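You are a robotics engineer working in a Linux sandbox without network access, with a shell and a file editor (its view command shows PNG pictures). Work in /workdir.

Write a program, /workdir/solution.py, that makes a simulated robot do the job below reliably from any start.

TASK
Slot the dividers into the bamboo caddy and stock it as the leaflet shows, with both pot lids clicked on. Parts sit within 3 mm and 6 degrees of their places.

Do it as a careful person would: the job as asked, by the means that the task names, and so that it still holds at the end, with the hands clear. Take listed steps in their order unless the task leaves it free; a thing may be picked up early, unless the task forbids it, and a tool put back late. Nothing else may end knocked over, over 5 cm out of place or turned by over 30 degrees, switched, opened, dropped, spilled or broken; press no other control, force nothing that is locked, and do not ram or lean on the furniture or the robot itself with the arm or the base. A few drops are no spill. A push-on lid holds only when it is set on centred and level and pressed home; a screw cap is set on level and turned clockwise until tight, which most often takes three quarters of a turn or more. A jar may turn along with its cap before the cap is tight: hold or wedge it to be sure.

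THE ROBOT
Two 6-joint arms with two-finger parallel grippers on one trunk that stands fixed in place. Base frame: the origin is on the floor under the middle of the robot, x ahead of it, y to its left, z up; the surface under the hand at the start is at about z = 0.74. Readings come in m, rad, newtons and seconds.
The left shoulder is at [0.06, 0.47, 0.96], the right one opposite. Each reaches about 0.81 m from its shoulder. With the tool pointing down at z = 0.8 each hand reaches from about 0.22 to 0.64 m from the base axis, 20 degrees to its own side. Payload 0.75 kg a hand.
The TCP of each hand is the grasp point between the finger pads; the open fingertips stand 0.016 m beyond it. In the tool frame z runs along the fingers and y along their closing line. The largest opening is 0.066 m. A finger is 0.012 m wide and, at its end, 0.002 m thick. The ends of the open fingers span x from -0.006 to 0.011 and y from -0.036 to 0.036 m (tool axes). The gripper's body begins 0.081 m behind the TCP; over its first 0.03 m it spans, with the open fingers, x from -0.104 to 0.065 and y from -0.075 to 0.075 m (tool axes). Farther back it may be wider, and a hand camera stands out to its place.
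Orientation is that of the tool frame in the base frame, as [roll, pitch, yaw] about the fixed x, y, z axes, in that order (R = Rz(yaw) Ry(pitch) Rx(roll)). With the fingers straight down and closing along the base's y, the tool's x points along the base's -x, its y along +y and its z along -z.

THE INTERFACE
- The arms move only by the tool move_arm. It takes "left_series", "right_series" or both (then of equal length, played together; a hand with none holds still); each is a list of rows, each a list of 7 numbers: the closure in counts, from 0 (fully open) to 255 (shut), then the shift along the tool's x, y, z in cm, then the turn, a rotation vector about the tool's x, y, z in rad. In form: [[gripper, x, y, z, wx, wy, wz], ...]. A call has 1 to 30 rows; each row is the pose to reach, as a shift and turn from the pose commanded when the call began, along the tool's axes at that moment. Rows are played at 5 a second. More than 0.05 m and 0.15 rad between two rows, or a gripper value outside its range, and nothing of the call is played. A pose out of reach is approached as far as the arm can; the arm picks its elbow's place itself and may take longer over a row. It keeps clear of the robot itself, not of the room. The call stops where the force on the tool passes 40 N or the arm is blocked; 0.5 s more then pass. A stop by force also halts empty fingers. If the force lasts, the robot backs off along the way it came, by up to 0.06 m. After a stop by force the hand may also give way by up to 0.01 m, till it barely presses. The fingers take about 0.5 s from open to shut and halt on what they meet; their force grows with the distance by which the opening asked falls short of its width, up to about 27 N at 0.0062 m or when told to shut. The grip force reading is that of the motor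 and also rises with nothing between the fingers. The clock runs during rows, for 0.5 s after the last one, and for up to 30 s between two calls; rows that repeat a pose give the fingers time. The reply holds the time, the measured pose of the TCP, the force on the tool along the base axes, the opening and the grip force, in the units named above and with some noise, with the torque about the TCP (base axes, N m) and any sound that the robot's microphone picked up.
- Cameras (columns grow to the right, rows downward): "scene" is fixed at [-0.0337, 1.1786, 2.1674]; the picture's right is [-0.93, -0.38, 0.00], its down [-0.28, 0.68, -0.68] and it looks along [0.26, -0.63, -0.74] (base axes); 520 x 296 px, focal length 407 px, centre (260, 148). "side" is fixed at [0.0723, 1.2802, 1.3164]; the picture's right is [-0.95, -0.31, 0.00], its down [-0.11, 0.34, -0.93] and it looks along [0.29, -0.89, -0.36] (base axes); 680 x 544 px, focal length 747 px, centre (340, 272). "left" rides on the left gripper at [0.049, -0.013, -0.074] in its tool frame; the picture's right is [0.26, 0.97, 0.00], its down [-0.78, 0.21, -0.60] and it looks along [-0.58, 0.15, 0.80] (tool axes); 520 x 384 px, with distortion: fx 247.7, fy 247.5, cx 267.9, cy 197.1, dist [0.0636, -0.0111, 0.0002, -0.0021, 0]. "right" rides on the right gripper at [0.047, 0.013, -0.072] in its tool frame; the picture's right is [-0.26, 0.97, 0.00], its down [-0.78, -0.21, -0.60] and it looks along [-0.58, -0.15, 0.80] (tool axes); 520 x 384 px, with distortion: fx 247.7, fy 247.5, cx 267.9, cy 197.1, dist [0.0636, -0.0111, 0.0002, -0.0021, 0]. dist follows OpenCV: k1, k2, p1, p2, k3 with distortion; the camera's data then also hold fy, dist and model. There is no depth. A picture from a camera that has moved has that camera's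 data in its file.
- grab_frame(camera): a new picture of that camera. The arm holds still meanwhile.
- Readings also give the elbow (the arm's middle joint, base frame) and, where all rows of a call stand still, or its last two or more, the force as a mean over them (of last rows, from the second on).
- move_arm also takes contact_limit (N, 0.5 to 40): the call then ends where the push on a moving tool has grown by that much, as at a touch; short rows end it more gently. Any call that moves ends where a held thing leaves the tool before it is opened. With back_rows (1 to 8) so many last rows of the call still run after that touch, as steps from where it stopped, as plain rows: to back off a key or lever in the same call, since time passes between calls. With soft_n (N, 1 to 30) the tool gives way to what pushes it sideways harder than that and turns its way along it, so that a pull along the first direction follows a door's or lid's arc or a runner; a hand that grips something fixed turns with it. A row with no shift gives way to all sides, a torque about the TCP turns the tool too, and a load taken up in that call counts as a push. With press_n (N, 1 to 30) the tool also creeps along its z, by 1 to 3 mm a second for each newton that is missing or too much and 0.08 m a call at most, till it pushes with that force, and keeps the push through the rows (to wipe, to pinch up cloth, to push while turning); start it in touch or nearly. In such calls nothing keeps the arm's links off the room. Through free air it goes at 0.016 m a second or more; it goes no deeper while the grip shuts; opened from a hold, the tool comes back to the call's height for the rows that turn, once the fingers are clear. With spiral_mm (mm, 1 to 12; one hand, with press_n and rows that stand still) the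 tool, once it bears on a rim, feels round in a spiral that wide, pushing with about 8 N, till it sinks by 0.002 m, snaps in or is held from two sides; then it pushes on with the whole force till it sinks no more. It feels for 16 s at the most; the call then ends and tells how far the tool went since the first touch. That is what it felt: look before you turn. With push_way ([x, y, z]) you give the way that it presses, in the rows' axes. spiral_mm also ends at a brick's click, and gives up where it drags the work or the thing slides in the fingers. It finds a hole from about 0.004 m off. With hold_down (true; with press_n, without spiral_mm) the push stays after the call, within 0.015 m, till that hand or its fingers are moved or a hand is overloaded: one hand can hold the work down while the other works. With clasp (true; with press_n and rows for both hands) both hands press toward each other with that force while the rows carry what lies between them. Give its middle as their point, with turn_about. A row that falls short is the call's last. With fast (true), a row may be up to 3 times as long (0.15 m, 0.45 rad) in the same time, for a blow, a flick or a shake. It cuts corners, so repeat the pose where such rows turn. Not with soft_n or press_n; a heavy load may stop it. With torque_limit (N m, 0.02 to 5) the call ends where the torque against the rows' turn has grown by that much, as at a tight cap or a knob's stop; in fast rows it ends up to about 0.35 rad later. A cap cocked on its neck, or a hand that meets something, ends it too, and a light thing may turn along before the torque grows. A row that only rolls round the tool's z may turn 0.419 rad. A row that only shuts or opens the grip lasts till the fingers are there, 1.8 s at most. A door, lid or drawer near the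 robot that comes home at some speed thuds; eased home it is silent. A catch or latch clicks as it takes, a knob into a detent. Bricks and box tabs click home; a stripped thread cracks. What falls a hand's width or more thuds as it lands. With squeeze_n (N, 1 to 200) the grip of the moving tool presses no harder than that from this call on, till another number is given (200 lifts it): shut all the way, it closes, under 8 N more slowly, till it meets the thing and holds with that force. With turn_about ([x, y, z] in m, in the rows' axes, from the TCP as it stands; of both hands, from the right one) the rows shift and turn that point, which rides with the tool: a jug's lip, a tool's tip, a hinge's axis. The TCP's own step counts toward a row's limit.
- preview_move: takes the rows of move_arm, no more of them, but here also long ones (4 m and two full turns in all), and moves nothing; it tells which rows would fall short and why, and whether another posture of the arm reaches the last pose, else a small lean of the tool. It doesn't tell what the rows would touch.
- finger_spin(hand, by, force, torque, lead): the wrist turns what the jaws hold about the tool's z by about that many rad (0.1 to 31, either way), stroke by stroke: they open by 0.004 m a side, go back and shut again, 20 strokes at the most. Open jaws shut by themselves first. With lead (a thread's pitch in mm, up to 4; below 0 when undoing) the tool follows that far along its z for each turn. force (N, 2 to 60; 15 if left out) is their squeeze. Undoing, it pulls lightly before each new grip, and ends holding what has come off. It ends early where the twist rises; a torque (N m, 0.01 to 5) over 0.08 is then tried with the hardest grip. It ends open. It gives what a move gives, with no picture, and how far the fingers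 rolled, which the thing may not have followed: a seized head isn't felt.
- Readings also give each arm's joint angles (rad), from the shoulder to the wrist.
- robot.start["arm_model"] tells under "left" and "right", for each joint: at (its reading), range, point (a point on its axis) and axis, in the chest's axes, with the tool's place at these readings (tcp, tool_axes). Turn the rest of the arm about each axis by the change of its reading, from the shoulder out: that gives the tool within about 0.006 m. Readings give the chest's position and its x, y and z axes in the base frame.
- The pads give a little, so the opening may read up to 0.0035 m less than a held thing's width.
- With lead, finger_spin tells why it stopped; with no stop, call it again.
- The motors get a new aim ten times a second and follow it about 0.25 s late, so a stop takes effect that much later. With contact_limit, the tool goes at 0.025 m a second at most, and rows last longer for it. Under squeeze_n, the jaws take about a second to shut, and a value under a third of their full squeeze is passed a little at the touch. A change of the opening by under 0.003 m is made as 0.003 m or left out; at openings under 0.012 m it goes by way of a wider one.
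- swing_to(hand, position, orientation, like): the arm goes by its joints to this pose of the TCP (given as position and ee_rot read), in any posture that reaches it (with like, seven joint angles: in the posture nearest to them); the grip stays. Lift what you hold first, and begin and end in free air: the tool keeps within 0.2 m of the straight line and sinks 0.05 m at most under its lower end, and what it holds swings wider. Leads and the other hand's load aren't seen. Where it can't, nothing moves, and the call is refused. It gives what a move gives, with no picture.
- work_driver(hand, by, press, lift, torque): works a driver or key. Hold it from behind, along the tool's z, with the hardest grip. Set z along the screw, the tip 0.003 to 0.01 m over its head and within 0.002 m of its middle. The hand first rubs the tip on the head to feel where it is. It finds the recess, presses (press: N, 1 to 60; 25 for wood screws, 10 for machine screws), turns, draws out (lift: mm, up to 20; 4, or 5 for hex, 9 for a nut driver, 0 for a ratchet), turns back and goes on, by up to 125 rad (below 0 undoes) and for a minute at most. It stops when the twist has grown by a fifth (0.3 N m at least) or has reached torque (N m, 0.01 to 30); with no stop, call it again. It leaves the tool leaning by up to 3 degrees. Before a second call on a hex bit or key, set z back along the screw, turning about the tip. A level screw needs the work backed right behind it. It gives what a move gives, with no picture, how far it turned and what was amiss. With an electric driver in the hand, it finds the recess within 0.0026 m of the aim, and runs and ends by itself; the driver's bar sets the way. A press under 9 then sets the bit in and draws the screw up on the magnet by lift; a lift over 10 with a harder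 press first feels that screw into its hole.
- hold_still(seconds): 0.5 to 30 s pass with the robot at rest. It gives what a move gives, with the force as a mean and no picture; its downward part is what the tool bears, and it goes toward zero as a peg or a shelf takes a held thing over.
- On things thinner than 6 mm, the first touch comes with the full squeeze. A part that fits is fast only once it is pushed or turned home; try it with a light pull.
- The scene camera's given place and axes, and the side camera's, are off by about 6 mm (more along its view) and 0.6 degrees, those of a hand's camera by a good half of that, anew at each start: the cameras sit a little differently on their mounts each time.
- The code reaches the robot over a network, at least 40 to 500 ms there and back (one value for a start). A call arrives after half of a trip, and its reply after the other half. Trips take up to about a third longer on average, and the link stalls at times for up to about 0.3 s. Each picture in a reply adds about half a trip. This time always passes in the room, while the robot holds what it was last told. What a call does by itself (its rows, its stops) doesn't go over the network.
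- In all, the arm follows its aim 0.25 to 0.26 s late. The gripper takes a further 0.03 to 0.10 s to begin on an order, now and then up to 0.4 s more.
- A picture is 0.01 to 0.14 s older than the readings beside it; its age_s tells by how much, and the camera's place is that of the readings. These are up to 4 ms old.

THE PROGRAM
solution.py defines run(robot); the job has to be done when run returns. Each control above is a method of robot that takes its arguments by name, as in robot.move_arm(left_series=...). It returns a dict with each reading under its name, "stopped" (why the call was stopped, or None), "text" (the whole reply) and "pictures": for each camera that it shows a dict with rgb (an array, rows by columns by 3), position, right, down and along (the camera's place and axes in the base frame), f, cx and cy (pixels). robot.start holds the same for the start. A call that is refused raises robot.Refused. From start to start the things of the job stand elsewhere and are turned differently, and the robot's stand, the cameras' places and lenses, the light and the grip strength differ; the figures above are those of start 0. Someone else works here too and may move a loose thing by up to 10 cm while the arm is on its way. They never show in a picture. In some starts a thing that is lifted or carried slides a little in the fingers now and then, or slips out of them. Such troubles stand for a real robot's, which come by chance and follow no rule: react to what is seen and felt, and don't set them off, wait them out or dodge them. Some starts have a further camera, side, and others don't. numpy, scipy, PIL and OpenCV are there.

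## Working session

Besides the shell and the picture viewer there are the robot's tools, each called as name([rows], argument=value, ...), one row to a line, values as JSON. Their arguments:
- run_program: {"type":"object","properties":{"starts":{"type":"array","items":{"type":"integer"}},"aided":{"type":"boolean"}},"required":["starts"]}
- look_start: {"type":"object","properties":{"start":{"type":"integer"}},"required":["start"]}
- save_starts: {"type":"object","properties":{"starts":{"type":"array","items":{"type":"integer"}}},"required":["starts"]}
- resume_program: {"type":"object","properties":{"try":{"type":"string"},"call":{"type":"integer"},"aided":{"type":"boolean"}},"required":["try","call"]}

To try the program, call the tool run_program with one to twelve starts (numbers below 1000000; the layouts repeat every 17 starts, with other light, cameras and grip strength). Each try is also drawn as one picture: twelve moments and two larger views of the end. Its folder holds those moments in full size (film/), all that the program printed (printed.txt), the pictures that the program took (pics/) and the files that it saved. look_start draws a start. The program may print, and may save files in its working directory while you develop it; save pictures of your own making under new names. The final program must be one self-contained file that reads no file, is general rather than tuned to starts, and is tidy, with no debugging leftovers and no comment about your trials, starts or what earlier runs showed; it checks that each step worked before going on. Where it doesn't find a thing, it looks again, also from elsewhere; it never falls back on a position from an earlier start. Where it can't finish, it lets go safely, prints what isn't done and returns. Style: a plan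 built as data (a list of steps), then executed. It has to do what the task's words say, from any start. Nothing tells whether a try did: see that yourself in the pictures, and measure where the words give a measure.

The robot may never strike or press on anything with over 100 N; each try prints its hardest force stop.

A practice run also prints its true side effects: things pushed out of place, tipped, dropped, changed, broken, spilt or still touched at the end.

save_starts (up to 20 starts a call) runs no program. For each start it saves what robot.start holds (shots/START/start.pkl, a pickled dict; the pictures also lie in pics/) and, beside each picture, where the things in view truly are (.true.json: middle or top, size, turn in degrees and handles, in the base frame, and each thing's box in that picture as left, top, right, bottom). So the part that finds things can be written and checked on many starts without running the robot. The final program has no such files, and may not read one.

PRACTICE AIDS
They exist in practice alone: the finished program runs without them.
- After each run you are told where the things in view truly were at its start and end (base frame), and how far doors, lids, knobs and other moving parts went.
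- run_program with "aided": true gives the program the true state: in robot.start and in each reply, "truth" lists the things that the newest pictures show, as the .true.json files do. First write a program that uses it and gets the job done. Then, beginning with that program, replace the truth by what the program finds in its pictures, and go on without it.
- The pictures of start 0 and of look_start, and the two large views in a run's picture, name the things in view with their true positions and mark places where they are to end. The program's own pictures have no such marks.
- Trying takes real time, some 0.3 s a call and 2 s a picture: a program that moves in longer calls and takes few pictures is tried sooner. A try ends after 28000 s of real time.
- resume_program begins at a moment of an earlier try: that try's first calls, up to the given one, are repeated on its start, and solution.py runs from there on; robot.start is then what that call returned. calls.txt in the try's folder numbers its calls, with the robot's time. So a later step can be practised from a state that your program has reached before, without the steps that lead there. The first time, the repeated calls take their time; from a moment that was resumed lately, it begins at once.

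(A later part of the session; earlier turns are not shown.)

```bash
cd /workdir && cat src/h_job.py
```

```text
TRIES, TROUBLES = 24, 8
TCP = np.eye(4)
HOVER = 4 * MM
# Standard deviations in the tool's axes: of a fresh hold, of its creeping, and of a slip.
IN_HAND = np.array([1.2 * MM, 0.2 * MM, 1.2 * MM, 0.3 * DEG, 2 * DEG, 0.15 * DEG])
CREEPING = np.array([1 * MM, 0.05 * MM, 1 * MM, 0.1 * DEG, 3 * DEG, 0.05 * DEG])
SLIPPING = np.array([5 * MM, 0.1 * MM, 5 * MM, 0.2 * DEG, 10 * DEG, 0.1 * DEG])
PINCHED = spread(2, 2, 5, 5)
NUDGED = spread(1, 0, 0, 0.5)
SHOVED = spread(6, 0, 0, 4)
LET_GO = spread(1.5, 0.3, 0.1, 1.5)
IN_GROOVE = np.array([0.5 * MM, 0.3 * MM, 0.2 * MM, 0.3 * DEG, 0.1 * DEG, 0.1 * DEG])
SEARCH = np.array([(0, 0), (0, 0), (0.7, 1), (-0.7, -1), (1, -1.5), (-1, 1.5)]) * MM


def movable(thing):
    """What would be shifted with a thing: the rest that it stands in, or only itself."""
    return thing.carrier if getattr(thing.carrier, "kind", None) == "rest" else thing


class Robot:
    """Both arms: how they get about, look and search."""

    def __init__(self, robot):
        self.world = World(make_things())
        self.named = {thing.name: thing for thing in self.world.things}
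        self.arms = {side: Arm(robot, side, self.world) for side in SIDES}
        self.caddy, self.out, self.swings = self.named["caddy"], set(SIDES), itertools.count(50, 73)
        self.vouched = None  # a thing that a search found just where it had been missed
        self.pinched = None  # a thing that is held by its body, till the other hand takes it over
        self.taken_at = {}   # for each hand, its pose at the last pick
        for thing in self.world.things:
            if thing.kind == "divider":
                self.world.loosen(thing, IN_REST, np.eye(4))

    def held(self, arm):
        return next((thing for thing in self.world.things if thing.carrier == arm.side), None)

    def stock(self):
        return [thing for thing in self.world.things if thing.carrier is self.caddy and thing.kind != "divider"]

    def travel(self, arm, joints):
        points, thing = hand_points(arm.opening), self.held(arm)
        if thing:
            points = np.concatenate([points, place(self.world.local(thing), thing.shape.skin(8 * MM))])
        self.out.add(arm.side)
        arm.follow(route(self.world, arm.side, joints, points), 0.02 if thing else 0.04)
        if not arm.anchored:
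            arm.anchor()

    def park(self, side):
        if side in self.out:
            self.travel(self.arms[side], backward(side, frame((0.27, 0.5 * SIDES[side], 1.05)) @ tool_turn(0, 0)))
            self.out.remove(side)

    def rise(self, arm, height):
        arm.reach(lifted(arm.side, self.world.tool(arm.side), height), TCP, learn=False)

    def look(self, arm, *watched):
        """Take a picture and measure what it shows, the stock and the watched things even if they have jumped.

        Gives the share of edges found, for each thing in view.
        """
        world, view = self.world, arm.picture()
        edge_on = [thing for thing in world.things if thing.kind == "divider" and thing.carrier == arm.side]
        measurable = [thing for thing in world.found() if thing.kind != "leaflet" and thing not in edge_on]
        support = world.measure(view, measurable)
        for thing in support:
            if thing.carrier in SIDES and thing in watched:
                jumps = [(size * SLIPPING, swing * DEG) for size, swing in ((1, 0), (2.5, 0), (2, 30), (2, -30))]
            else:
                jumps = [(SHOVED,)] if thing in watched or thing in self.stock() and support[thing] < SEEN else []
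            for jump in jumps:
                if support[thing] < WELL_SEEN:
                    support[thing] = world.refit(view, thing, support[thing], *jump)
        return support

    def face(self, side, spots, distance, swing, pitch, lowest=0.0):
        """Aim a camera at some spots, swung aside from the way the arm reaches to them. Gives the arm, if it can."""
        arm, spots = self.arms[side], np.atleast_2d(spots)
        away = spots.mean(0) - shoulder_of(side)
        joints = viewpoint(self.world, arm, spots, distance, np.arctan2(away[Y], away[X]) + swing, pitch, lowest)
        if joints is None or self.held(arm):
            return None
        self.travel(arm, joints)
        if arm.counts:
            arm.set_fingers(FULL_OPENING)
        return arm

    def pictures(self, side, shots, lowest):
        """Pictures for a list of (spots, distance, swing, pitch)."""
        self.park(OTHER[side])
        return [arm.picture() for shot in shots if (arm := self.face(side, *shot, lowest))]

    def idle(self):
        return [side for side in SIDES if not self.held(self.arms[side])]

    def sweep(self):
        """Pictures of the table from well above everything, from other sides each time."""
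        views, swing = [], next(self.swings) * DEG
        for side in self.idle():
            spots = [np.array([x, y * SIDES[side], 0.76]) for y in (0.42, 0.12) for x in (0.32, 0.58)]
            views += self.pictures(side, [(spot, 0.38, turn, 25 * DEG) for turn, order in ((swing, 1), (-swing, -1))
                                          for spot in spots[::order]], 0.92)
        return views

    def survey(self):
        """Calibrate both arms and find everything."""
        world, views = self.world, []
        for arm in self.arms.values():
            arm.aim = backward(arm.side, along(Z, 0.03) @ forward(arm.side, arm.joints))
            arm.anchor()
        for _ in range(3):
            views += self.sweep()
            for side in SIDES:
                world.find_fingers([view for view in views if view.side == side])
            if not world.knows(self.caddy):
                views += self.find_caddy(views)
            missing = [thing for thing in world.things if thing.base is None and world.knows(self.caddy)]
            for thing in sorted(missing, key=lambda thing: thing.kind in ("rest", "lid")):
                identify(world, thing, views, standing(world, thing, views))
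            if len(world.found()) == len(world.things):
                break
        if not world.knows(self.caddy):
            raise Trouble("the caddy isn't found")
        world.mark_table()

    def find_caddy(self, views):
        """Find the leaflet and the caddy, and calibrate on the caddy from nearby. Gives the new pictures."""
        world, close = self.world, []
        for thing in (self.caddy, self.named["leaflet"]):
            guess(world, thing, views)
        if world.knows(self.caddy):
            middle = world.pose(self.caddy)[:3, 3] + (0, 0, 0.02)
            shots = [(middle, 0.22, swing * DEG, 30 * DEG) for swing in (-120, -45, 45, 120)]
            for side in reversed(SIDES):
                close += self.pictures(side, shots, 0.87)
            if not calibrate(world, self.caddy, views + close):
                self.caddy.base = None
            elif plate_ahead(world, self.caddy, views + close) < 0:
                world.turn(self.caddy, np.pi)
            guess(world, self.named["leaflet"], views + close)
        return close

    def circle(self, pose, distance):
        """Pictures of a place from four sides, other ones each time."""
        spot = np.append(pose[:2, 3], TABLE_Z + 0.03)
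        side = min(self.idle(), key=lambda side: length(spot - shoulder_of(side)))
        swings = sorted(wrap(next(self.swings) * DEG) for _ in range(4))
        return self.pictures(side, [(spot, distance, swing, 25 * DEG) for swing in swings], 0.89)

    def search(self, thing, seats):
        """Look for a thing in ever wider circles round where it was last, then all over the table."""
        world, views = self.world, []
        seats = seats + stopovers(world, thing) if thing.kind == "divider" else seats
        for distance, reach, enough in ((0.22, 0.13, 0.65), (0.33, 0.2, 0.6), (0.33, 0.28, 0.55), (None, 1.5, 0.48)):
            views += self.circle(thing.last, distance) if distance else self.sweep()
            if identify(world, thing, views, anywhere(world, thing, views, seats, reach), enough):
                self.vouched = thing if length((world.pose(thing) - thing.last)[:3, 3]) < 6 * MM else None
                return
        raise Trouble(f"the {thing.name} isn't found")

    def expect(self, thing, support):
        """Make sure that a picture showed a thing; else it counts as lost, or the rest that it stands in does."""
        if support.get(thing, 0) < GLIMPSED and thing.carrier not in SIDES and movable(thing) is not self.vouched:
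            self.world.lose(movable(thing))
            raise Trouble(f"the {thing.name} isn't where it was")

    def take(self, arm, thing, grasp, width):
        """Close in on a thing from its stand-off, looking on the way, and grip it."""
        world, over = self.world, functools.partial(lead_in, self.world, thing, grasp)
        for wider, height in ((6 * MM, 0.026), (0, 0.016)):
            arm.set_fingers(width + PICK_PLAY + wider)
            world.loosen(movable(thing), NUDGED)
            self.expect(thing, self.look(arm, movable(thing)))
            arm.reach(over(height), TCP)
        arm.trim(over(0.01), TCP, spread(1.5, 4, 1.5, 1.5))
        for height in (0.005, 0):
            arm.reach(over(height), TCP)
        arm.set_fingers(0, GRIPS[thing.kind].squeeze)
        if not width / 2 < arm.opening < width + 2.5 * MM:
            arm.set_fingers(width + PICK_PLAY)
            if thing.carrier not in SIDES:
                world.lose(thing)
            raise Trouble(f"the fingers missed the {thing.name}")
        hold = inverse(world.pose(thing)) @ world.tool(arm.side)
        world.put(thing, world.tool(arm.side) @ inverse(squared_up(thing, hold, arm.opening)), IN_HAND, arm.side, hold)
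        self.pinched = None

    def pick(self, thing, side, grasp, width):
        world, arm = self.world, self.arms[side]
        self.park(OTHER[side])
        self.travel(arm, world.joints_for(side, lead_in(world, thing, grasp, STAND_OFF, STAND_OFF)))
        self.take(arm, thing, grasp, width)
        self.taken_at[side] = world.tool(side)

    def hand_over(self, thing, target):
        """Pass a pinched thing to the other hand, which takes it by its top."""
        world, giver, taker = self.world, self.arms[thing.carrier], self.arms[OTHER[thing.carrier]]
        self.rise(giver, 0.02)
        self.park(taker.side)
        world.loosen(thing, PINCHED)
        self.look(giver, thing)
        cost, offer, grasp = plan_handover(world, giver.side, thing, inverse(world.local(thing)), giver.opening,
                                           onward_costs(world, taker.side, thing, target))
        if not np.isfinite(cost):
            raise Trouble(f"the {thing.name} can't be passed on as it is held")
        self.travel(giver, world.joints_for(giver.side, offer @ inverse(world.local(thing))))
        self.travel(taker, world.joints_for(taker.side, lead_in(world, thing, grasp, STAND_OFF, WITHDRAWN)))
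        world.loosen(thing, PINCHED)
        for arm in (taker, giver):
            self.look(arm, thing)
        try:
            taker.reach(lead_in(world, thing, grasp, STAND_OFF, STAND_OFF), TCP, pace=0.01)
            self.take(taker, thing, grasp, width_across(thing, grasp))
            giver.set_fingers(giver.opening + PICK_PLAY)
        finally:
            free = OTHER[thing.carrier]
            self.arms[free].reach(world.tool(free) @ along(Z, -WITHDRAWN), TCP, learn=False)

    def lay_back(self, thing):
        """Leave a thing that can't be stood up as it is held, where the hand last picked."""
        world, arm, tool = self.world, self.arms[thing.carrier], self.taken_at[thing.carrier]
        sunk = max(0, TABLE_Z - place(tool @ world.local(thing), thing.shape.corners)[:, Z].min())
        self.park(OTHER[arm.side])
        self.travel(arm, world.joints_for(arm.side, along(Z, sunk + STAND_OFF) @ tool))
        arm.reach(along(Z, sunk + HOVER) @ tool, TCP)
        arm.set_fingers(arm.opening + PICK_PLAY)
        world.lose(thing)
        self.rise(arm, STAND_OFF)

    def recover(self, trouble):
        """Tell what went wrong, see what the hands still hold, and lift them clear."""
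        print(f"Trying again, as {trouble}.")
        for arm in self.arms.values():
            thing = self.held(arm)
            if thing and arm.opening < GRIPS[thing.kind].width * MM / 2:
                self.world.lose(thing)
            if self.world.tool(arm.side)[Z, 3] < 0.88:
                with contextlib.suppress(Trouble):
                    self.rise(arm, 0.05)

    def persist(self, action, *arguments):
        """Do something, with two more tries after trouble."""
        for _ in range(2):
            try:
                return action(*arguments)
            except Trouble as trouble:
                self.recover(trouble)
        return action(*arguments)


class Placing:
    """Putting down a held thing at a seat on a base, or on the table, while the other hand's camera watches."""

    def __init__(self, robot, thing, base, seat):
        self.robot, self.world, self.thing, self.base, self.seat = robot, robot.world, thing, base, seat
        self.arm = self.watcher = robot.arms[thing.carrier]
        self.snug, self.snaps = bool(base) and thing.kind in ("divider", "lid"), self.arm.snaps
        self.closing = self.snug and thing.kind == "lid"
        self.entry, self.drop = 0 if base is None else base.shape.height - seat[Z, 3], 0
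        half = thing.shape.high[X]
        self.limits = {"divider": np.array([1.5 * MM, 0.6 * MM, 3.5 * MM, 1.2 * DEG, 2 * MM / half, 0.6 * MM / half]),
                       "lid": spread(0.5, 3.5, 1.2, 10)}.get(thing.kind, spread(1.2, 3.5, 1.5, 1.5))

    def goal(self, height=0.0):
        return along(Z, height) @ self.world.place_on(self.base, self.seat)

    def hold(self):
        return self.world.local(self.thing)

    def miss(self):
        return step_of(inverse(self.goal()) @ self.world.pose(self.thing))

    def lower(self, height, learn=False):
        """Take the thing to a height over its seat; the hand leans to make up for what has slid in its fingers."""
        tool, other = self.goal(height + ROOMY) @ inverse(self.hold()), OTHER[self.arm.side]
        if clearance(self.world, tool[None], hand_points(self.arm.opening), shaft(self.world, other))[0] < 8 * MM:
            self.robot.park(other)
            raise Trouble(f"the other hand was in the way of the {self.thing.name}")
        self.arm.reach(self.goal(height), self.hold(), self.limits, 3 * MM, learn)

    def foot_heights(self):
        """How high the corners of the thing's foot are above its seat."""
        corners = self.thing.shape.corners
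        return place(nudge(self.miss()), corners[corners[:, Z] < 0.1 * MM])[:, Z]

    def inside(self):
        """Whether the thing's foot is past the rim of its seat."""
        miss = self.miss()
        return (self.foot_heights().max() < self.entry - (1 if self.thing.kind == "lid" else 4) * MM
                and length(miss[:2]) < 0.01 and abs(miss[5]) < 15 * DEG)

    def caged(self):
        """Whether the thing is so far in its compartment that it can only drop into place."""
        return self.base is not None and not self.snug and self.inside()

    def watch(self, *arms):
        """Measure the thing and its base anew, as either may have given way."""
        below = [thing for thing in dict.fromkeys((self.robot.caddy, self.base)) if self.base]
        self.world.loosen(self.thing, CREEPING, inverse(self.hold()))
        for thing in below:
            self.world.loosen(thing, NUDGED)
        supports = [self.robot.look(arm, *below[-1:], self.thing) for arm in dict.fromkeys(arms)]
        return {thing: max(support.get(thing, 0) for support in supports) for thing in below + [self.thing]}

    def approach(self):
        """Bring the thing over its seat, unless it is in there already, and the other hand's camera beside it."""
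        shape = self.thing.shape
        if not self.inside():
            self.robot.park(OTHER[self.arm.side])
            self.robot.rise(self.arm, 0.02)
            tool = self.goal(self.entry + 0.022) @ inverse(self.hold())
            self.robot.travel(self.arm, self.world.joints_for(self.arm.side, tool))
        corners = shape.middle + 0.45 * (shape.high - shape.low) * np.column_stack(combinations(*[(-1, 1)] * 3))
        spots = place(self.goal(self.entry / 2 if self.inside() else self.entry + HOVER), corners)
        self.watcher = self.robot.face(OTHER[self.arm.side], spots, 0.19, 0, 45 * DEG) or self.arm
        support = self.watch(self.arm, self.watcher)
        if self.base:
            self.robot.expect(self.base if self.base.kind == "rest" else self.robot.caddy, support)
        (cost,), (self.drop,) = release_cost(self.world, self.thing, self.goal()[None])
        if not np.isfinite(cost):
            if not self.caged():
                raise Trouble(f"the {self.thing.name} has slid too far in the fingers")
            self.drop = max(self.miss()[Z] - HOVER, 0)

    def enter(self):
        """Get the thing's foot past the rim, trying a little to the side where it catches."""
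        for aside in SEARCH:
            self.lower(self.entry + HOVER + 3 * MM, learn=True)
            for _ in range(3):
                crossing = self.goal(self.entry - MM) @ frame((*aside, 0))
                self.arm.trim(crossing, self.hold(), self.limits, HOVER + MM)
                before = self.miss()
                if self.snug:
                    self.watch(self.watcher)
                if length((self.miss() - before) / self.limits) < 0.9:
                    break
            self.arm.dip(self.foot_heights().max() - self.entry + 4 * MM, self.hold())
            if self.thing.kind != "lid":
                self.lower(self.entry - 9 * MM)
            self.watch(self.watcher)
            if self.snapped() or self.inside():
                return
            self.lower(self.entry + 0.012)
            self.watch(self.arm, self.watcher)
        raise Trouble(f"the {self.thing.name} doesn't go in")

    def slide_home(self):
        """Lower a divider down its grooves, with a light push if it stays high."""
        for height in (18 * MM, 9 * MM):
            if height < self.miss()[Z] - 3 * MM:
                self.lower(height)
                self.watch(self.watcher)
        for force in (0, 12, 12, 16):
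            self.lower(-1.5 * MM)
            if force:
                self.arm.press(self.hold(), force)
            self.watch(self.watcher)
            if self.miss()[Z] < 2.5 * MM:
                return
            if force:
                self.lower(self.miss()[Z] + 6 * MM)
        raise Trouble(f"the {self.thing.name} sticks on its way down")

    def centre(self):
        """Bring a loose thing just over the middle of its compartment, unless it meets something on the way."""
        hold = self.hold()
        self.lower(self.drop + HOVER)
        for tries in range(4):
            self.arm.trim(self.goal(self.drop + HOVER), self.hold(), spread(0.6, 2.5, 1.5, 1.5))
            self.watch(self.watcher)
            slid = length(step_of(inverse(hold) @ self.hold()) / SLIPPING) > 1
            if slid or length(self.miss()[:2]) < (1 + 0.2 * tries) * MM:
                return

    def set_down(self):
        """Lower a thing till it stands on the table."""
        for _ in range(3):
            self.lower(HOVER + 2 * MM)
            self.arm.dip(max(self.foot_heights().min() + MM, 0), self.hold())
            self.watch(self.watcher)
            if self.foot_heights().min() < HOVER:
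                return
        raise Trouble(f"the {self.thing.name} sticks on its way down")

    def snapped(self):
        return self.arm.snaps > self.snaps

    def click_on(self):
        """Press a lid home; where it doesn't snap, let it settle level between the fingers and press again."""
        for force in (28, 32, 34):
            if not self.snapped():
                self.arm.press(self.hold(), force)
            if self.snapped():
                return
            self.arm.set_fingers(self.arm.opening + RELEASE_PLAY)
            self.arm.set_fingers(0, GRIPS["lid"].squeeze)
            self.watch(self.watcher)
            if self.foot_heights().max() < MM:
                return
            if not self.inside():
                break
        raise Trouble(f"the {self.thing.name} doesn't click on")

    def let_go(self):
        """Open the fingers, lift them and see that the thing stays. A lid that is on is one thing with its pot."""
        world, thing, base, grooved = self.world, self.thing, self.base, self.thing.kind == "divider"
        pose = self.goal() @ nudge(self.miss() * (1, 1, 0, 0, 0, 1) * (not grooved))
        self.arm.set_fingers(release_opening(world, thing, max(GRIPS[thing.kind].width * MM, self.arm.opening)))
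        if self.closing:
            world.things.remove(thing)
            thing, base, pose = base, base.carrier, pose @ inverse(self.seat)
            thing.kind, thing.shape = "closed pot", closed_pot(thing.colour)
        world.put(thing, pose, IN_GROOVE if grooved else LET_GO, base)
        self.robot.rise(self.arm, 0.025)
        if base:
            world.loosen(base, NUDGED)
        supports = [self.robot.look(arm, thing).get(thing, 0) for arm in dict.fromkeys((self.arm, self.watcher))]
        if max(supports) < SEEN:
            world.lose(thing)
            raise Trouble(f"the {thing.name} isn't where it was put")

    def run(self):
        self.approach()
        try:
            if self.base and not self.inside():
                self.enter()
            if self.closing:
                self.click_on()
            elif self.snug:
                self.slide_home()
            elif self.base:
                self.centre()
            else:
                self.set_down()
        except Trouble:
            if not (self.snapped() if self.closing else self.caged()):
                raise
        self.let_go()


class Job:
    """Carries out steps of the plan, each till the pictures show it done."""

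    def __init__(self, robot):
        self.robot, self.world, self.parts = robot, robot.world, {}

    def part_for(self, step):
        """The thing that a step is about; of several alike, the nearest."""
        if step not in self.parts:
            target = self.world.place_on(self.robot.named[step.base], step.seat)
            spare = [thing for thing in self.world.things
                     if thing.name.startswith(step.part) and thing not in self.parts.values()]
            self.parts[step] = min(spare, key=lambda thing: length((self.world.pose(thing) - target)[:3, 3])
                                   if self.world.knows(thing) else np.inf)
        return self.parts[step]

    def done(self, step, within):
        thing, base = self.parts.get(step), self.robot.named[step.base]
        if step.part == "lid":
            return base.kind == "closed pot"
        if thing is None or thing.carrier is not base:
            return False
        pose = inverse(step.seat) @ self.world.local(thing)
        turned = 0 if thing.kind in ROUND else abs(wrap(yaw_of(pose), YAW_PERIOD[thing.kind] * DEG))
        return length(pose[:3, 3]) < within * MM and max(lean_of(pose), turned) < 2 * within * DEG

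    def locate(self, thing):
        """Search for a thing that is lost, or for what it stands in."""
        if thing.base is None:
            seats = [(self.robot.named[step.base], step.seat) for step, part in self.parts.items() if part is thing]
            self.robot.search(thing, [seat for seat in seats if self.world.knows(seat[0])])
        elif not self.world.knows(thing):
            self.locate(thing.carrier)

    def fetch(self, thing, base, seat):
        """Carry a thing to its seat or to a stop on the way; one that can't be taken by its top is only picked up."""
        world, target = self.world, self.world.place_on(base, seat)
        way = plan_transfer(world, thing, target) if lean_of(world.pose(thing)) < TOPPLED else None
        if way:
            base, seat = way.stopover or (base, seat)
            self.robot.pick(thing, way.side, way.grasp, width_across(thing, way.grasp))
            Placing(self.robot, thing, base, seat @ about(Z, way.turn)).run()
        elif rescue := plan_rescue(world, thing, target):
            self.robot.pick(thing, *rescue)
            self.robot.pinched = thing
        else:
            world.lose(thing)
            raise Trouble(f"no hand can bring the {thing.name} to its place")

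    def put_aside(self, thing):
        """Stand a held thing on a free place, or else lay it down."""
        if thing is not self.robot.pinched and (spot := plan_release(self.world, thing)):
            Placing(self.robot, thing, *spot).run()
        else:
            self.robot.lay_back(thing)

    def advance(self, step, afresh):
        """Bring a step's part to its place, or a stage nearer to it; afresh, a part in a hand is put aside first."""
        world, base = self.world, self.robot.named[step.base]
        for needed in (self.robot.caddy, base):
            self.locate(needed)
        thing, target = self.part_for(step), world.place_on(base, step.seat)
        if not world.knows(thing):
            self.locate(thing)
        elif thing.carrier not in SIDES:
            self.fetch(thing, base, step.seat)
        elif thing is self.robot.pinched and not afresh:
            self.robot.hand_over(thing, target)
        else:
            turns = about(Z, turns_of(thing))
            costs, _ = release_cost(world, thing, target @ turns)
            if afresh or not np.isfinite(costs.min()):
                self.put_aside(thing)
            else:
                Placing(self.robot, thing, base, step.seat @ turns[costs.argmin()]).run()

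    def carry_out(self, step):
        """Work at a step till it is done; after some tries, a part that stands loosely in its place will do for now."""
        troubles = 0
        for tries in itertools.count():
            if self.done(step, step.within if tries < 3 else LOOSELY):
                return
            if tries == TRIES or troubles == TROUBLES:
                raise Trouble(f"the {step.part} could not be put in its place")
            try:
                self.advance(step, afresh=troubles % 3 == 2)
            except Trouble as trouble:
                troubles += 1
                self.robot.recover(trouble)

    def inspect(self):
        """Measure the stocked caddy anew, from several sides. Tells whether every step still holds."""
        world, caddy, stock = self.world, self.robot.caddy, self.robot.stock()
        for thing in [caddy] + stock:
            world.loosen(thing, NUDGED)
        spots, supports = place(world.pose(caddy), np.array([(x, 0, 0.06) for x in (-0.08, 0, 0.08)])), []
        for side in SIDES:
            self.robot.park(OTHER[side])
            for swing in (-100, 0, 100):
                if arm := self.robot.face(side, spots, 0.18, swing * DEG, 25 * DEG):
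                    supports.append(self.robot.look(arm, caddy))
        for thing in stock:
            if max(support.get(thing, 0) for support in supports) < SEEN:
                world.lose(thing)
                self.locate(thing)
        return all(self.done(step, step.within) for step in PLAN)

    def leave(self):
        """Put down whatever is still held, and take the hands clear."""
        robot = self.robot
        for arm, put_down in itertools.product(robot.arms.values(), (self.put_aside, robot.lay_back)):
            if thing := robot.held(arm):
                try:
                    put_down(thing)
                except Trouble as trouble:
                    robot.recover(trouble)
        for side, arm in robot.arms.items():
            try:
                if robot.held(arm):
                    arm.set_fingers(FULL_OPENING)
                robot.persist(robot.park, side)
            except Trouble as trouble:
                print(f"The {side} hand stays where it is, as {trouble}.")


def run(robot):
    job = Job(Robot(robot))
    try:
        job.robot.persist(job.robot.survey)
        for _ in range(3):
            for step in PLAN:
                job.carry_out(step)
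            if job.robot.persist(job.inspect):
                break
    except Exception as trouble:  # whatever it is, the hands still have to let go and get clear
        print(f"Stopping, as {trouble}.")
    job.leave()
    undone = [f"{step.part} on the {step.base}" for step in dict.fromkeys(PLAN) if not job.done(step, TOLERANCE)]
    print("Not done: " + ", ".join(undone) if undone else "The caddy is stocked and both lids are clicked on.")
```

```bash
cd /workdir && cat src/a_geometry.py src/b_shapes.py src/g_plan.py
```

```text
"""Fit the dividers into the guest caddy, stock it and click the pot lids on.

The hand cameras find the things by colour and measure them by their edges. One
Kalman filter holds the things' poses together with the errors of each arm's
joints and camera mount. The job itself is the list PLAN, which run() executes.
"""
import contextlib
import copy
import functools
import itertools
from dataclasses import dataclass, field

import cv2
import numpy as np
from scipy.linalg import block_diag
from scipy.ndimage import gaussian_filter, gaussian_filter1d, map_coordinates
from scipy.spatial import ConvexHull
from scipy.spatial.transform import Rotation

MM = 0.001
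DEG = np.pi / 180
X, Y, Z = 0, 1, 2
TABLE_Z = 0.74


# ---------------------------------------------------------------- geometry

def frame(position=(0, 0, 0), turn=(0, 0, 0)):
    """Homogeneous poses from positions and rotation vectors (both may be stacks)."""
    position, turn = np.broadcast_arrays(np.asarray(position, float), np.asarray(turn, float))
    stack = position.shape[:-1]
    pose = np.zeros(stack + (4, 4))
    pose[..., :3, :3] = Rotation.from_rotvec(turn.reshape(-1, 3).copy()).as_matrix().reshape(stack + (3, 3))
    pose[..., :3, 3] = position
    pose[..., 3, 3] = 1
    return pose


def about(axis, angle):
    return frame(turn=np.multiply.outer(angle, np.eye(3)[axis]))


def along(axis, length):
    return frame(np.multiply.outer(length, np.eye(3)[axis]))


def on_table(x, y, yaw=0.0):
    return frame((x, y, TABLE_Z), (0, 0, yaw))


def inverse(pose):
    return np.linalg.inv(pose)


def nudge(step):
    """The pose for a six-vector of shift and turn."""
    return frame(step[..., :3], step[..., 3:])


def step_of(pose):
    """The six-vector of shift and turn for a pose."""
    turn = Rotation.from_matrix(pose[..., :3, :3].reshape(-1, 3, 3)).as_rotvec()
    return np.concatenate([pose[..., :3, 3], turn.reshape(pose.shape[:-2] + (3,))], -1)


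def place(pose, points):
    return points @ np.swapaxes(pose[..., :3, :3], -1, -2) + pose[..., None, :3, 3]


def yaw_of(pose):
    return np.arctan2(pose[..., Y, X], pose[..., X, X])


def lean_of(pose):
    return np.arccos(np.clip(pose[..., Z, Z], -1, 1))


def wrap(angle, period=2 * np.pi):
    return (angle + period / 2) % period - period / 2


def length(vectors):
    return np.linalg.norm(vectors, axis=-1)


def unit(vectors):
    return vectors / (length(vectors)[..., None] + 1e-12)


def combinations(*values):
    """Every combination of the values, as one flat array for each of them."""
    return [grid.ravel() for grid in np.meshgrid(*values, indexing="ij")]


# -------------------------------------------------------------- kinematics

SIDES = {"left": 1, "right": -1}
OTHER = {"left": "right", "right": "left"}
SHOULDER = np.array([0.06, 0.47, 0.96])
UPPER_ARM = np.array([0.05955, 0, 0.3])
FOREARM = 0.3
HAND = 0.1997
FLANGE = about(Y, np.pi / 2)
JOINT_LOW = np.array([-100, -80, 30, -150, 8, -170]) * DEG
JOINT_HIGH = np.array([100, 69, 165, 150, 122, 170]) * DEG


def shoulder_of(side):
    return SHOULDER * [1, SIDES[side], 1]


def forward(side, joints):
    """Tool poses for joint angles (waist, shoulder, elbow, roll, pitch, roll)."""
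    mirror = -SIDES[side]
    q = np.moveaxis(joints, -1, 0)
    return (frame(shoulder_of(side)) @ about(Z, mirror * q[0]) @ about(Y, q[1]) @ frame(UPPER_ARM)
            @ about(Y, q[2] - np.pi / 2) @ along(X, FOREARM) @ about(X, mirror * q[3])
            @ about(Y, q[4]) @ about(X, mirror * q[5]) @ along(X, HAND) @ FLANGE)


def backward(side, tool):
    """Joint angles for tool poses; beyond the arm's reach the elbow is straight."""
    mirror = -SIDES[side]
    x, y, z = np.moveaxis(tool[..., :3, 3] - HAND * tool[..., :3, Z] - shoulder_of(side), -1, 0)
    upper, crank = length(UPPER_ARM), np.arctan2(UPPER_ARM[X], UPPER_ARM[Z])
    bend = np.arccos(np.clip((x * x + y * y + z * z - upper ** 2 - FOREARM ** 2) / (2 * upper * FOREARM), -1, 1))
    waist = np.arctan2(y, x)
    shoulder = (np.arctan2(np.hypot(x, y), z) - crank
                - np.arctan2(FOREARM * np.sin(bend), upper + FOREARM * np.cos(bend)))
    elbow = bend + crank
    wrist = about(Y, np.pi / 2 - shoulder - elbow) @ about(Z, -waist) @ tool @ FLANGE.T
    return np.stack([mirror * waist, shoulder, elbow,
                     mirror * np.arctan2(wrist[..., Y, X], -wrist[..., Z, X]),
                     np.arccos(np.clip(wrist[..., X, X], -1, 1)),
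                     mirror * np.arctan2(wrist[..., X, Y], wrist[..., X, Z])], -1)


def tool_turn(heading, tilt, spin=0.0):
    """A tool that points down, but leans by tilt toward the heading, and is spun about its fingers."""
    return about(Z, heading) @ about(Y, np.pi - tilt) @ about(Z, spin)


# ------------------------------------------------------------------ shapes
# Sizes are in mm here. A shape's origin is the middle of its foot.

# Red, green and blue of a level face, as multiples of the grey table's.
COLOURS = {
    "white": (1.43, 1.4, 1.34), "grey": (0.9, 0.87, 0.84), "black": (0.6, 0.6, 0.6), "hand": (0.3, 0.3, 0.3),
    "bamboo": (1.2, 0.94, 0.59), "beech": (1.11, 0.89, 0.65), "walnut": (0.84, 0.62, 0.46),
    "blue": (0.72, 0.89, 1.16), "yellow": (1.46, 1.23, 0.6), "green": (0.75, 1.05, 0.74), "pink": (1.46, 1.01, 1.09),
    "purple": (0.94, 0.75, 1.1), "orange": (1.48, 0.96, 0.55),
}
EDGE_STEP = 1.5 * MM


class Solid:
    """A convex body: its planes, and samples of its edges (point, step, both normals)."""

    def __init__(self, colour, corners):
        self.colour = np.array(COLOURS[colour], float)
        self.corners = np.array(corners, float) * MM
        hull = ConvexHull(self.corners)
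        self.planes, face = np.unique(hull.equations.round(6) + 0.0, axis=0, return_inverse=True)
        face, samples = face.ravel(), []
        for one, corner in np.argwhere(face[:, None] < face[hull.neighbors]):
            start, end = self.corners[np.delete(hull.simplices[one], corner)]
            normals = self.planes[face[[one, hull.neighbors[one, corner]]], :3]
            count = max(1, round(length(end - start) / EDGE_STEP))
            step = (end - start) / count
            samples += [[start + (i + 0.5) * step, step, *normals] for i in range(count)]
        self.edges = np.array(samples)
        self.triangles = self.corners[hull.simplices]


class Shape:
    """A rigid body made of convex solids; the seams between them don't count as edges."""

    def __init__(self, *solids):
        self.solids = solids
        edges = np.concatenate([solid.edges for solid in solids])
        for own, other in ((2, 3), (3, 2)):
            point, normal = edges[:, 0], edges[:, own]
            inward = unit(np.cross(normal, np.cross(normal, edges[:, other])))
            edges = edges[self.distance(point + 0.02 * MM * (normal + inward)) > 0]
        self.edges = edges
        self.corners = np.concatenate([solid.corners for solid in solids])
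        self.low, self.high = self.corners.min(0), self.corners.max(0)
        self.middle, self.radius = (self.low + self.high) / 2, length(self.high - self.low) / 2
        self.height = self.high[Z]
        self.points = self.edges[::4, 0]

    def distance(self, points):
        """About how far points lie outside the shape; below zero inside."""
        return np.min([(points @ s.planes[:, :3].T + s.planes[:, 3]).max(-1) for s in self.solids], 0)

    @functools.lru_cache(maxsize=64)
    def skin(self, spacing):
        """Points all over the surface, about so far apart."""
        points = [self.corners]
        for a, b, c in np.concatenate([solid.triangles for solid in self.solids]):
            u, v = combinations(*[np.linspace(0, 1, 2 + int(length(end - a) / spacing)) for end in (b, c)])
            points.append((a + np.outer(u, b - a) + np.outer(v, c - a))[u + v < 1.001])
        points = np.concatenate(points)
        return points[np.unique(np.round(1.3 * points / spacing), axis=0, return_index=True)[1]]

    def cast(self, origin, rays):
        """Depth, colour and normal of what each ray meets first."""
        depth, colour, normal = np.full(len(rays), np.inf), np.zeros(rays.shape), np.zeros(rays.shape)
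        near = np.flatnonzero(length(np.cross(self.middle - origin, unit(rays))) < self.radius)
        for solid in self.solids:
            slope = rays[near] @ solid.planes[:, :3].T + 1e-12
            crossing = -(solid.planes[:, :3] @ origin + solid.planes[:, 3]) / slope
            entries = np.where(slope < 0, crossing, -np.inf)
            entry = entries.max(1)
            hit = (entry > 0) & (entry < np.where(slope > 0, crossing, np.inf).min(1)) & (entry < depth[near])
            depth[near[hit]], colour[near[hit]] = entry[hit], solid.colour
            normal[near[hit]] = solid.planes[entries[hit].argmax(1), :3]
        return depth, colour, normal


def block(colour, xs, ys, zs):
    return Solid(colour, list(itertools.product(xs, ys, zs)))


def lathe(colour, *profile):
    """A round solid through the given (radius, height) pairs."""
    angles = np.arange(32) * 2 * np.pi / 32
    return Solid(colour, [(r * np.cos(a), r * np.sin(a), z) for r, z in profile for a in angles])


def board(*outline):
    """A piece of a divider from its outline of (x, z) pairs."""
    return Solid("walnut", [(x, y, z) for x, z in outline for y in (-2.5, 2.5)])


def lid_top(z):
    """The disc and the knob of a lid that lies on a rim at a height."""
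    return (lathe("beech", (20.5, z + 1), (20.5, z + 5.5), (20, z + 6)),
            lathe("beech", (8, z + 6), (8, z + 20), (7, z + 21)))


def span(half):
    return -half, half


FLOOR = 8
PITCH = 51
CADDY = Shape(
    block("bamboo", span(108.5), span(57.5), (0, FLOOR)),
    *[block("bamboo", span(108.5), (52.5 * s, 57.5 * s), (0, 44)) for s in (-1, 1)],
    *[block("bamboo", (103.5 * s, 108.5 * s), span(57.5), (0, 44)) for s in (-1, 1)],
    *[block("bamboo", (x0 * s, x1 * s), (48.5 * t, 52.5 * t), (0, 44))
      for x0, x1 in ((3.1, 47.9), (54.1, 103.5)) for s in (-1, 1) for t in (-1, 1)],
    *[block("bamboo", (99.5 * s, 103.5 * s), (3.1 * t, 52.5 * t), (0, 44)) for s in (-1, 1) for t in (-1, 1)])
LONG_DIVIDER = Shape(
    board((-100, 0), (100, 0), (102.5, 2.5), (102.5, 18), (-102.5, 18), (-102.5, 2.5)),
    *[board((3 * s, 0), (48 * s, 0), (48 * s, 34), (46 * s, 36), (5 * s, 36), (3 * s, 34)) for s in (-1, 1)],
    *[board((54 * s, 3), (102.5 * s, 3), (102.5 * s, 33.5), (100 * s, 36), (56 * s, 36), (54 * s, 34))
      for s in (-1, 1)])
SHORT_DIVIDER = Shape(
    board((-51.5, 18), (51.5, 18), (51.5, 33.5), (49, 36), (-49, 36), (-51.5, 33.5)),
    *[board((5 * s, 0), (49 * s, 0), (51.5 * s, 2.5), (51.5 * s, 18), (3 * s, 18), (3 * s, 2)) for s in (-1, 1)])
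REST_FLOOR = 6
REST_PITCH = 40
LONG_REST = Shape(block("beech", span(60), span(22), (0, REST_FLOOR)),
                  *[block("beech", span(60), (3.2 * s, 9 * s), (0, 16)) for s in (-1, 1)])
SHORT_REST = Shape(block("beech", span(40), span(62), (0, REST_FLOOR)),
                   *[block("beech", span(40), (y + 3.2 * s, y + 9 * s), (0, 16))
                     for y in (-REST_PITCH, 0, REST_PITCH) for s in (-1, 1)])
PLUG = 7
RIM = 58
LID = Shape(lathe("white", (15.5, 0), (16.5, PLUG + 1)), *lid_top(PLUG))
LEAFLET = Shape(Solid("white", [(x, y, z) for x in span(210) for y, z in ((-96, 0), (93, 265), (93, 0))]))
PLATFORM = Shape(block("hand", (-100, 177), span(650), (42, 97)))


def bottle(colour):
    return Shape(lathe(colour, (19, 0), (19, 64), (12, 73)), lathe(colour, (11.6, 73), (11.6, 90)))


def carton(colour):
    return Shape(block(colour, span(20), span(20), (0, 60)))


def pot(colour):
    return Shape(lathe(colour, (20, 0), (20, RIM)), lathe("grey", (17, RIM - 1), (17, RIM + 0.05)))


def closed_pot(colour):
    return Shape(lathe(colour, (20, 0), (20, RIM + 1)), *lid_top(RIM))


@functools.lru_cache(maxsize=64)
def fingers(opening_mm):
    """Both fingers in the tool frame."""
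    wedge = [(-1.08, 0, 15.96), (8.76, 0, 15.96), (-1.08, 2, 15.96), (8.76, 2, 15.96),
             (24.23, 6.03, -40), (-20.44, 5.17, -40), (20.28, 25.82, -40), (-20.44, 25.82, -40)]
    knuckle = [(x * s, y, z) for x, z in ((25.5, -39), (30.5, -46), (31.5, -62)) for y in (4, 26) for s in (-1, 1)]
    return Shape(*[Solid("hand", [(x, (y + opening_mm / 2) * s, z) for x, y, z in part])
                   for part in (wedge, knuckle) for s in (-1, 1)])


HAND_BODY = Shape(block("hand", span(33), span(75), (-130, -62)), block("hand", (33, 65), span(28), (-115, -66)),
                  block("hand", (-104, -55), span(24), (-135, -86)), block("hand", span(40), span(35), (-235, -130)))


# ----------------------------------------------------------------- the job

@dataclass(frozen=True)
class Step:
    """Put a part (any whose name begins so) at x, y, z in mm and a yaw in degrees on its base, within so many mm."""
    part: str
    base: str
    place: tuple
    within: float = field(default=1.8, compare=False)

    @property
    def seat(self):
        return frame(np.array(self.place[:3]) * MM, (0, 0, self.place[3] * DEG))


def cell(column, row):
    """A compartment, counted from the left as seen from the plate."""
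    return (column - 2.5) * PITCH, {"front": -0.5, "back": 0.5}[row] * PITCH, FLOOR, 0


TOLERANCE, LOOSELY = 3, 6
PLAN = [
    Step("long divider", "caddy", (0, 0, FLOOR, 0)),
    Step("short divider", "caddy", (-PITCH, 0, FLOOR, 90)),
    Step("short divider", "caddy", (0, 0, FLOOR, 90)),
    Step("short divider", "caddy", (PITCH, 0, FLOOR, 90)),
    Step("shampoo", "caddy", cell(1, "back")),
    Step("conditioner", "caddy", cell(2, "back")),
    Step("shower gel", "caddy", cell(3, "back")),
    Step("lotion", "caddy", cell(4, "back")),
    Step("shower cap box", "caddy", cell(2, "front")),
    Step("bath cube box", "caddy", cell(3, "front")),
    Step("swab pot", "caddy", cell(1, "front"), within=LOOSELY),
    Step("pad pot", "caddy", cell(4, "front"), within=LOOSELY),
    # Pressing a lid home shifts its pot, so each pot is centred by the knob afterwards.
    Step("lid", "swab pot", (0, 0, RIM - PLUG, 0)),
    Step("swab pot", "caddy", cell(1, "front")),
    Step("lid", "pad pot", (0, 0, RIM - PLUG, 0)),
    Step("pad pot", "caddy", cell(4, "front")),
]
```

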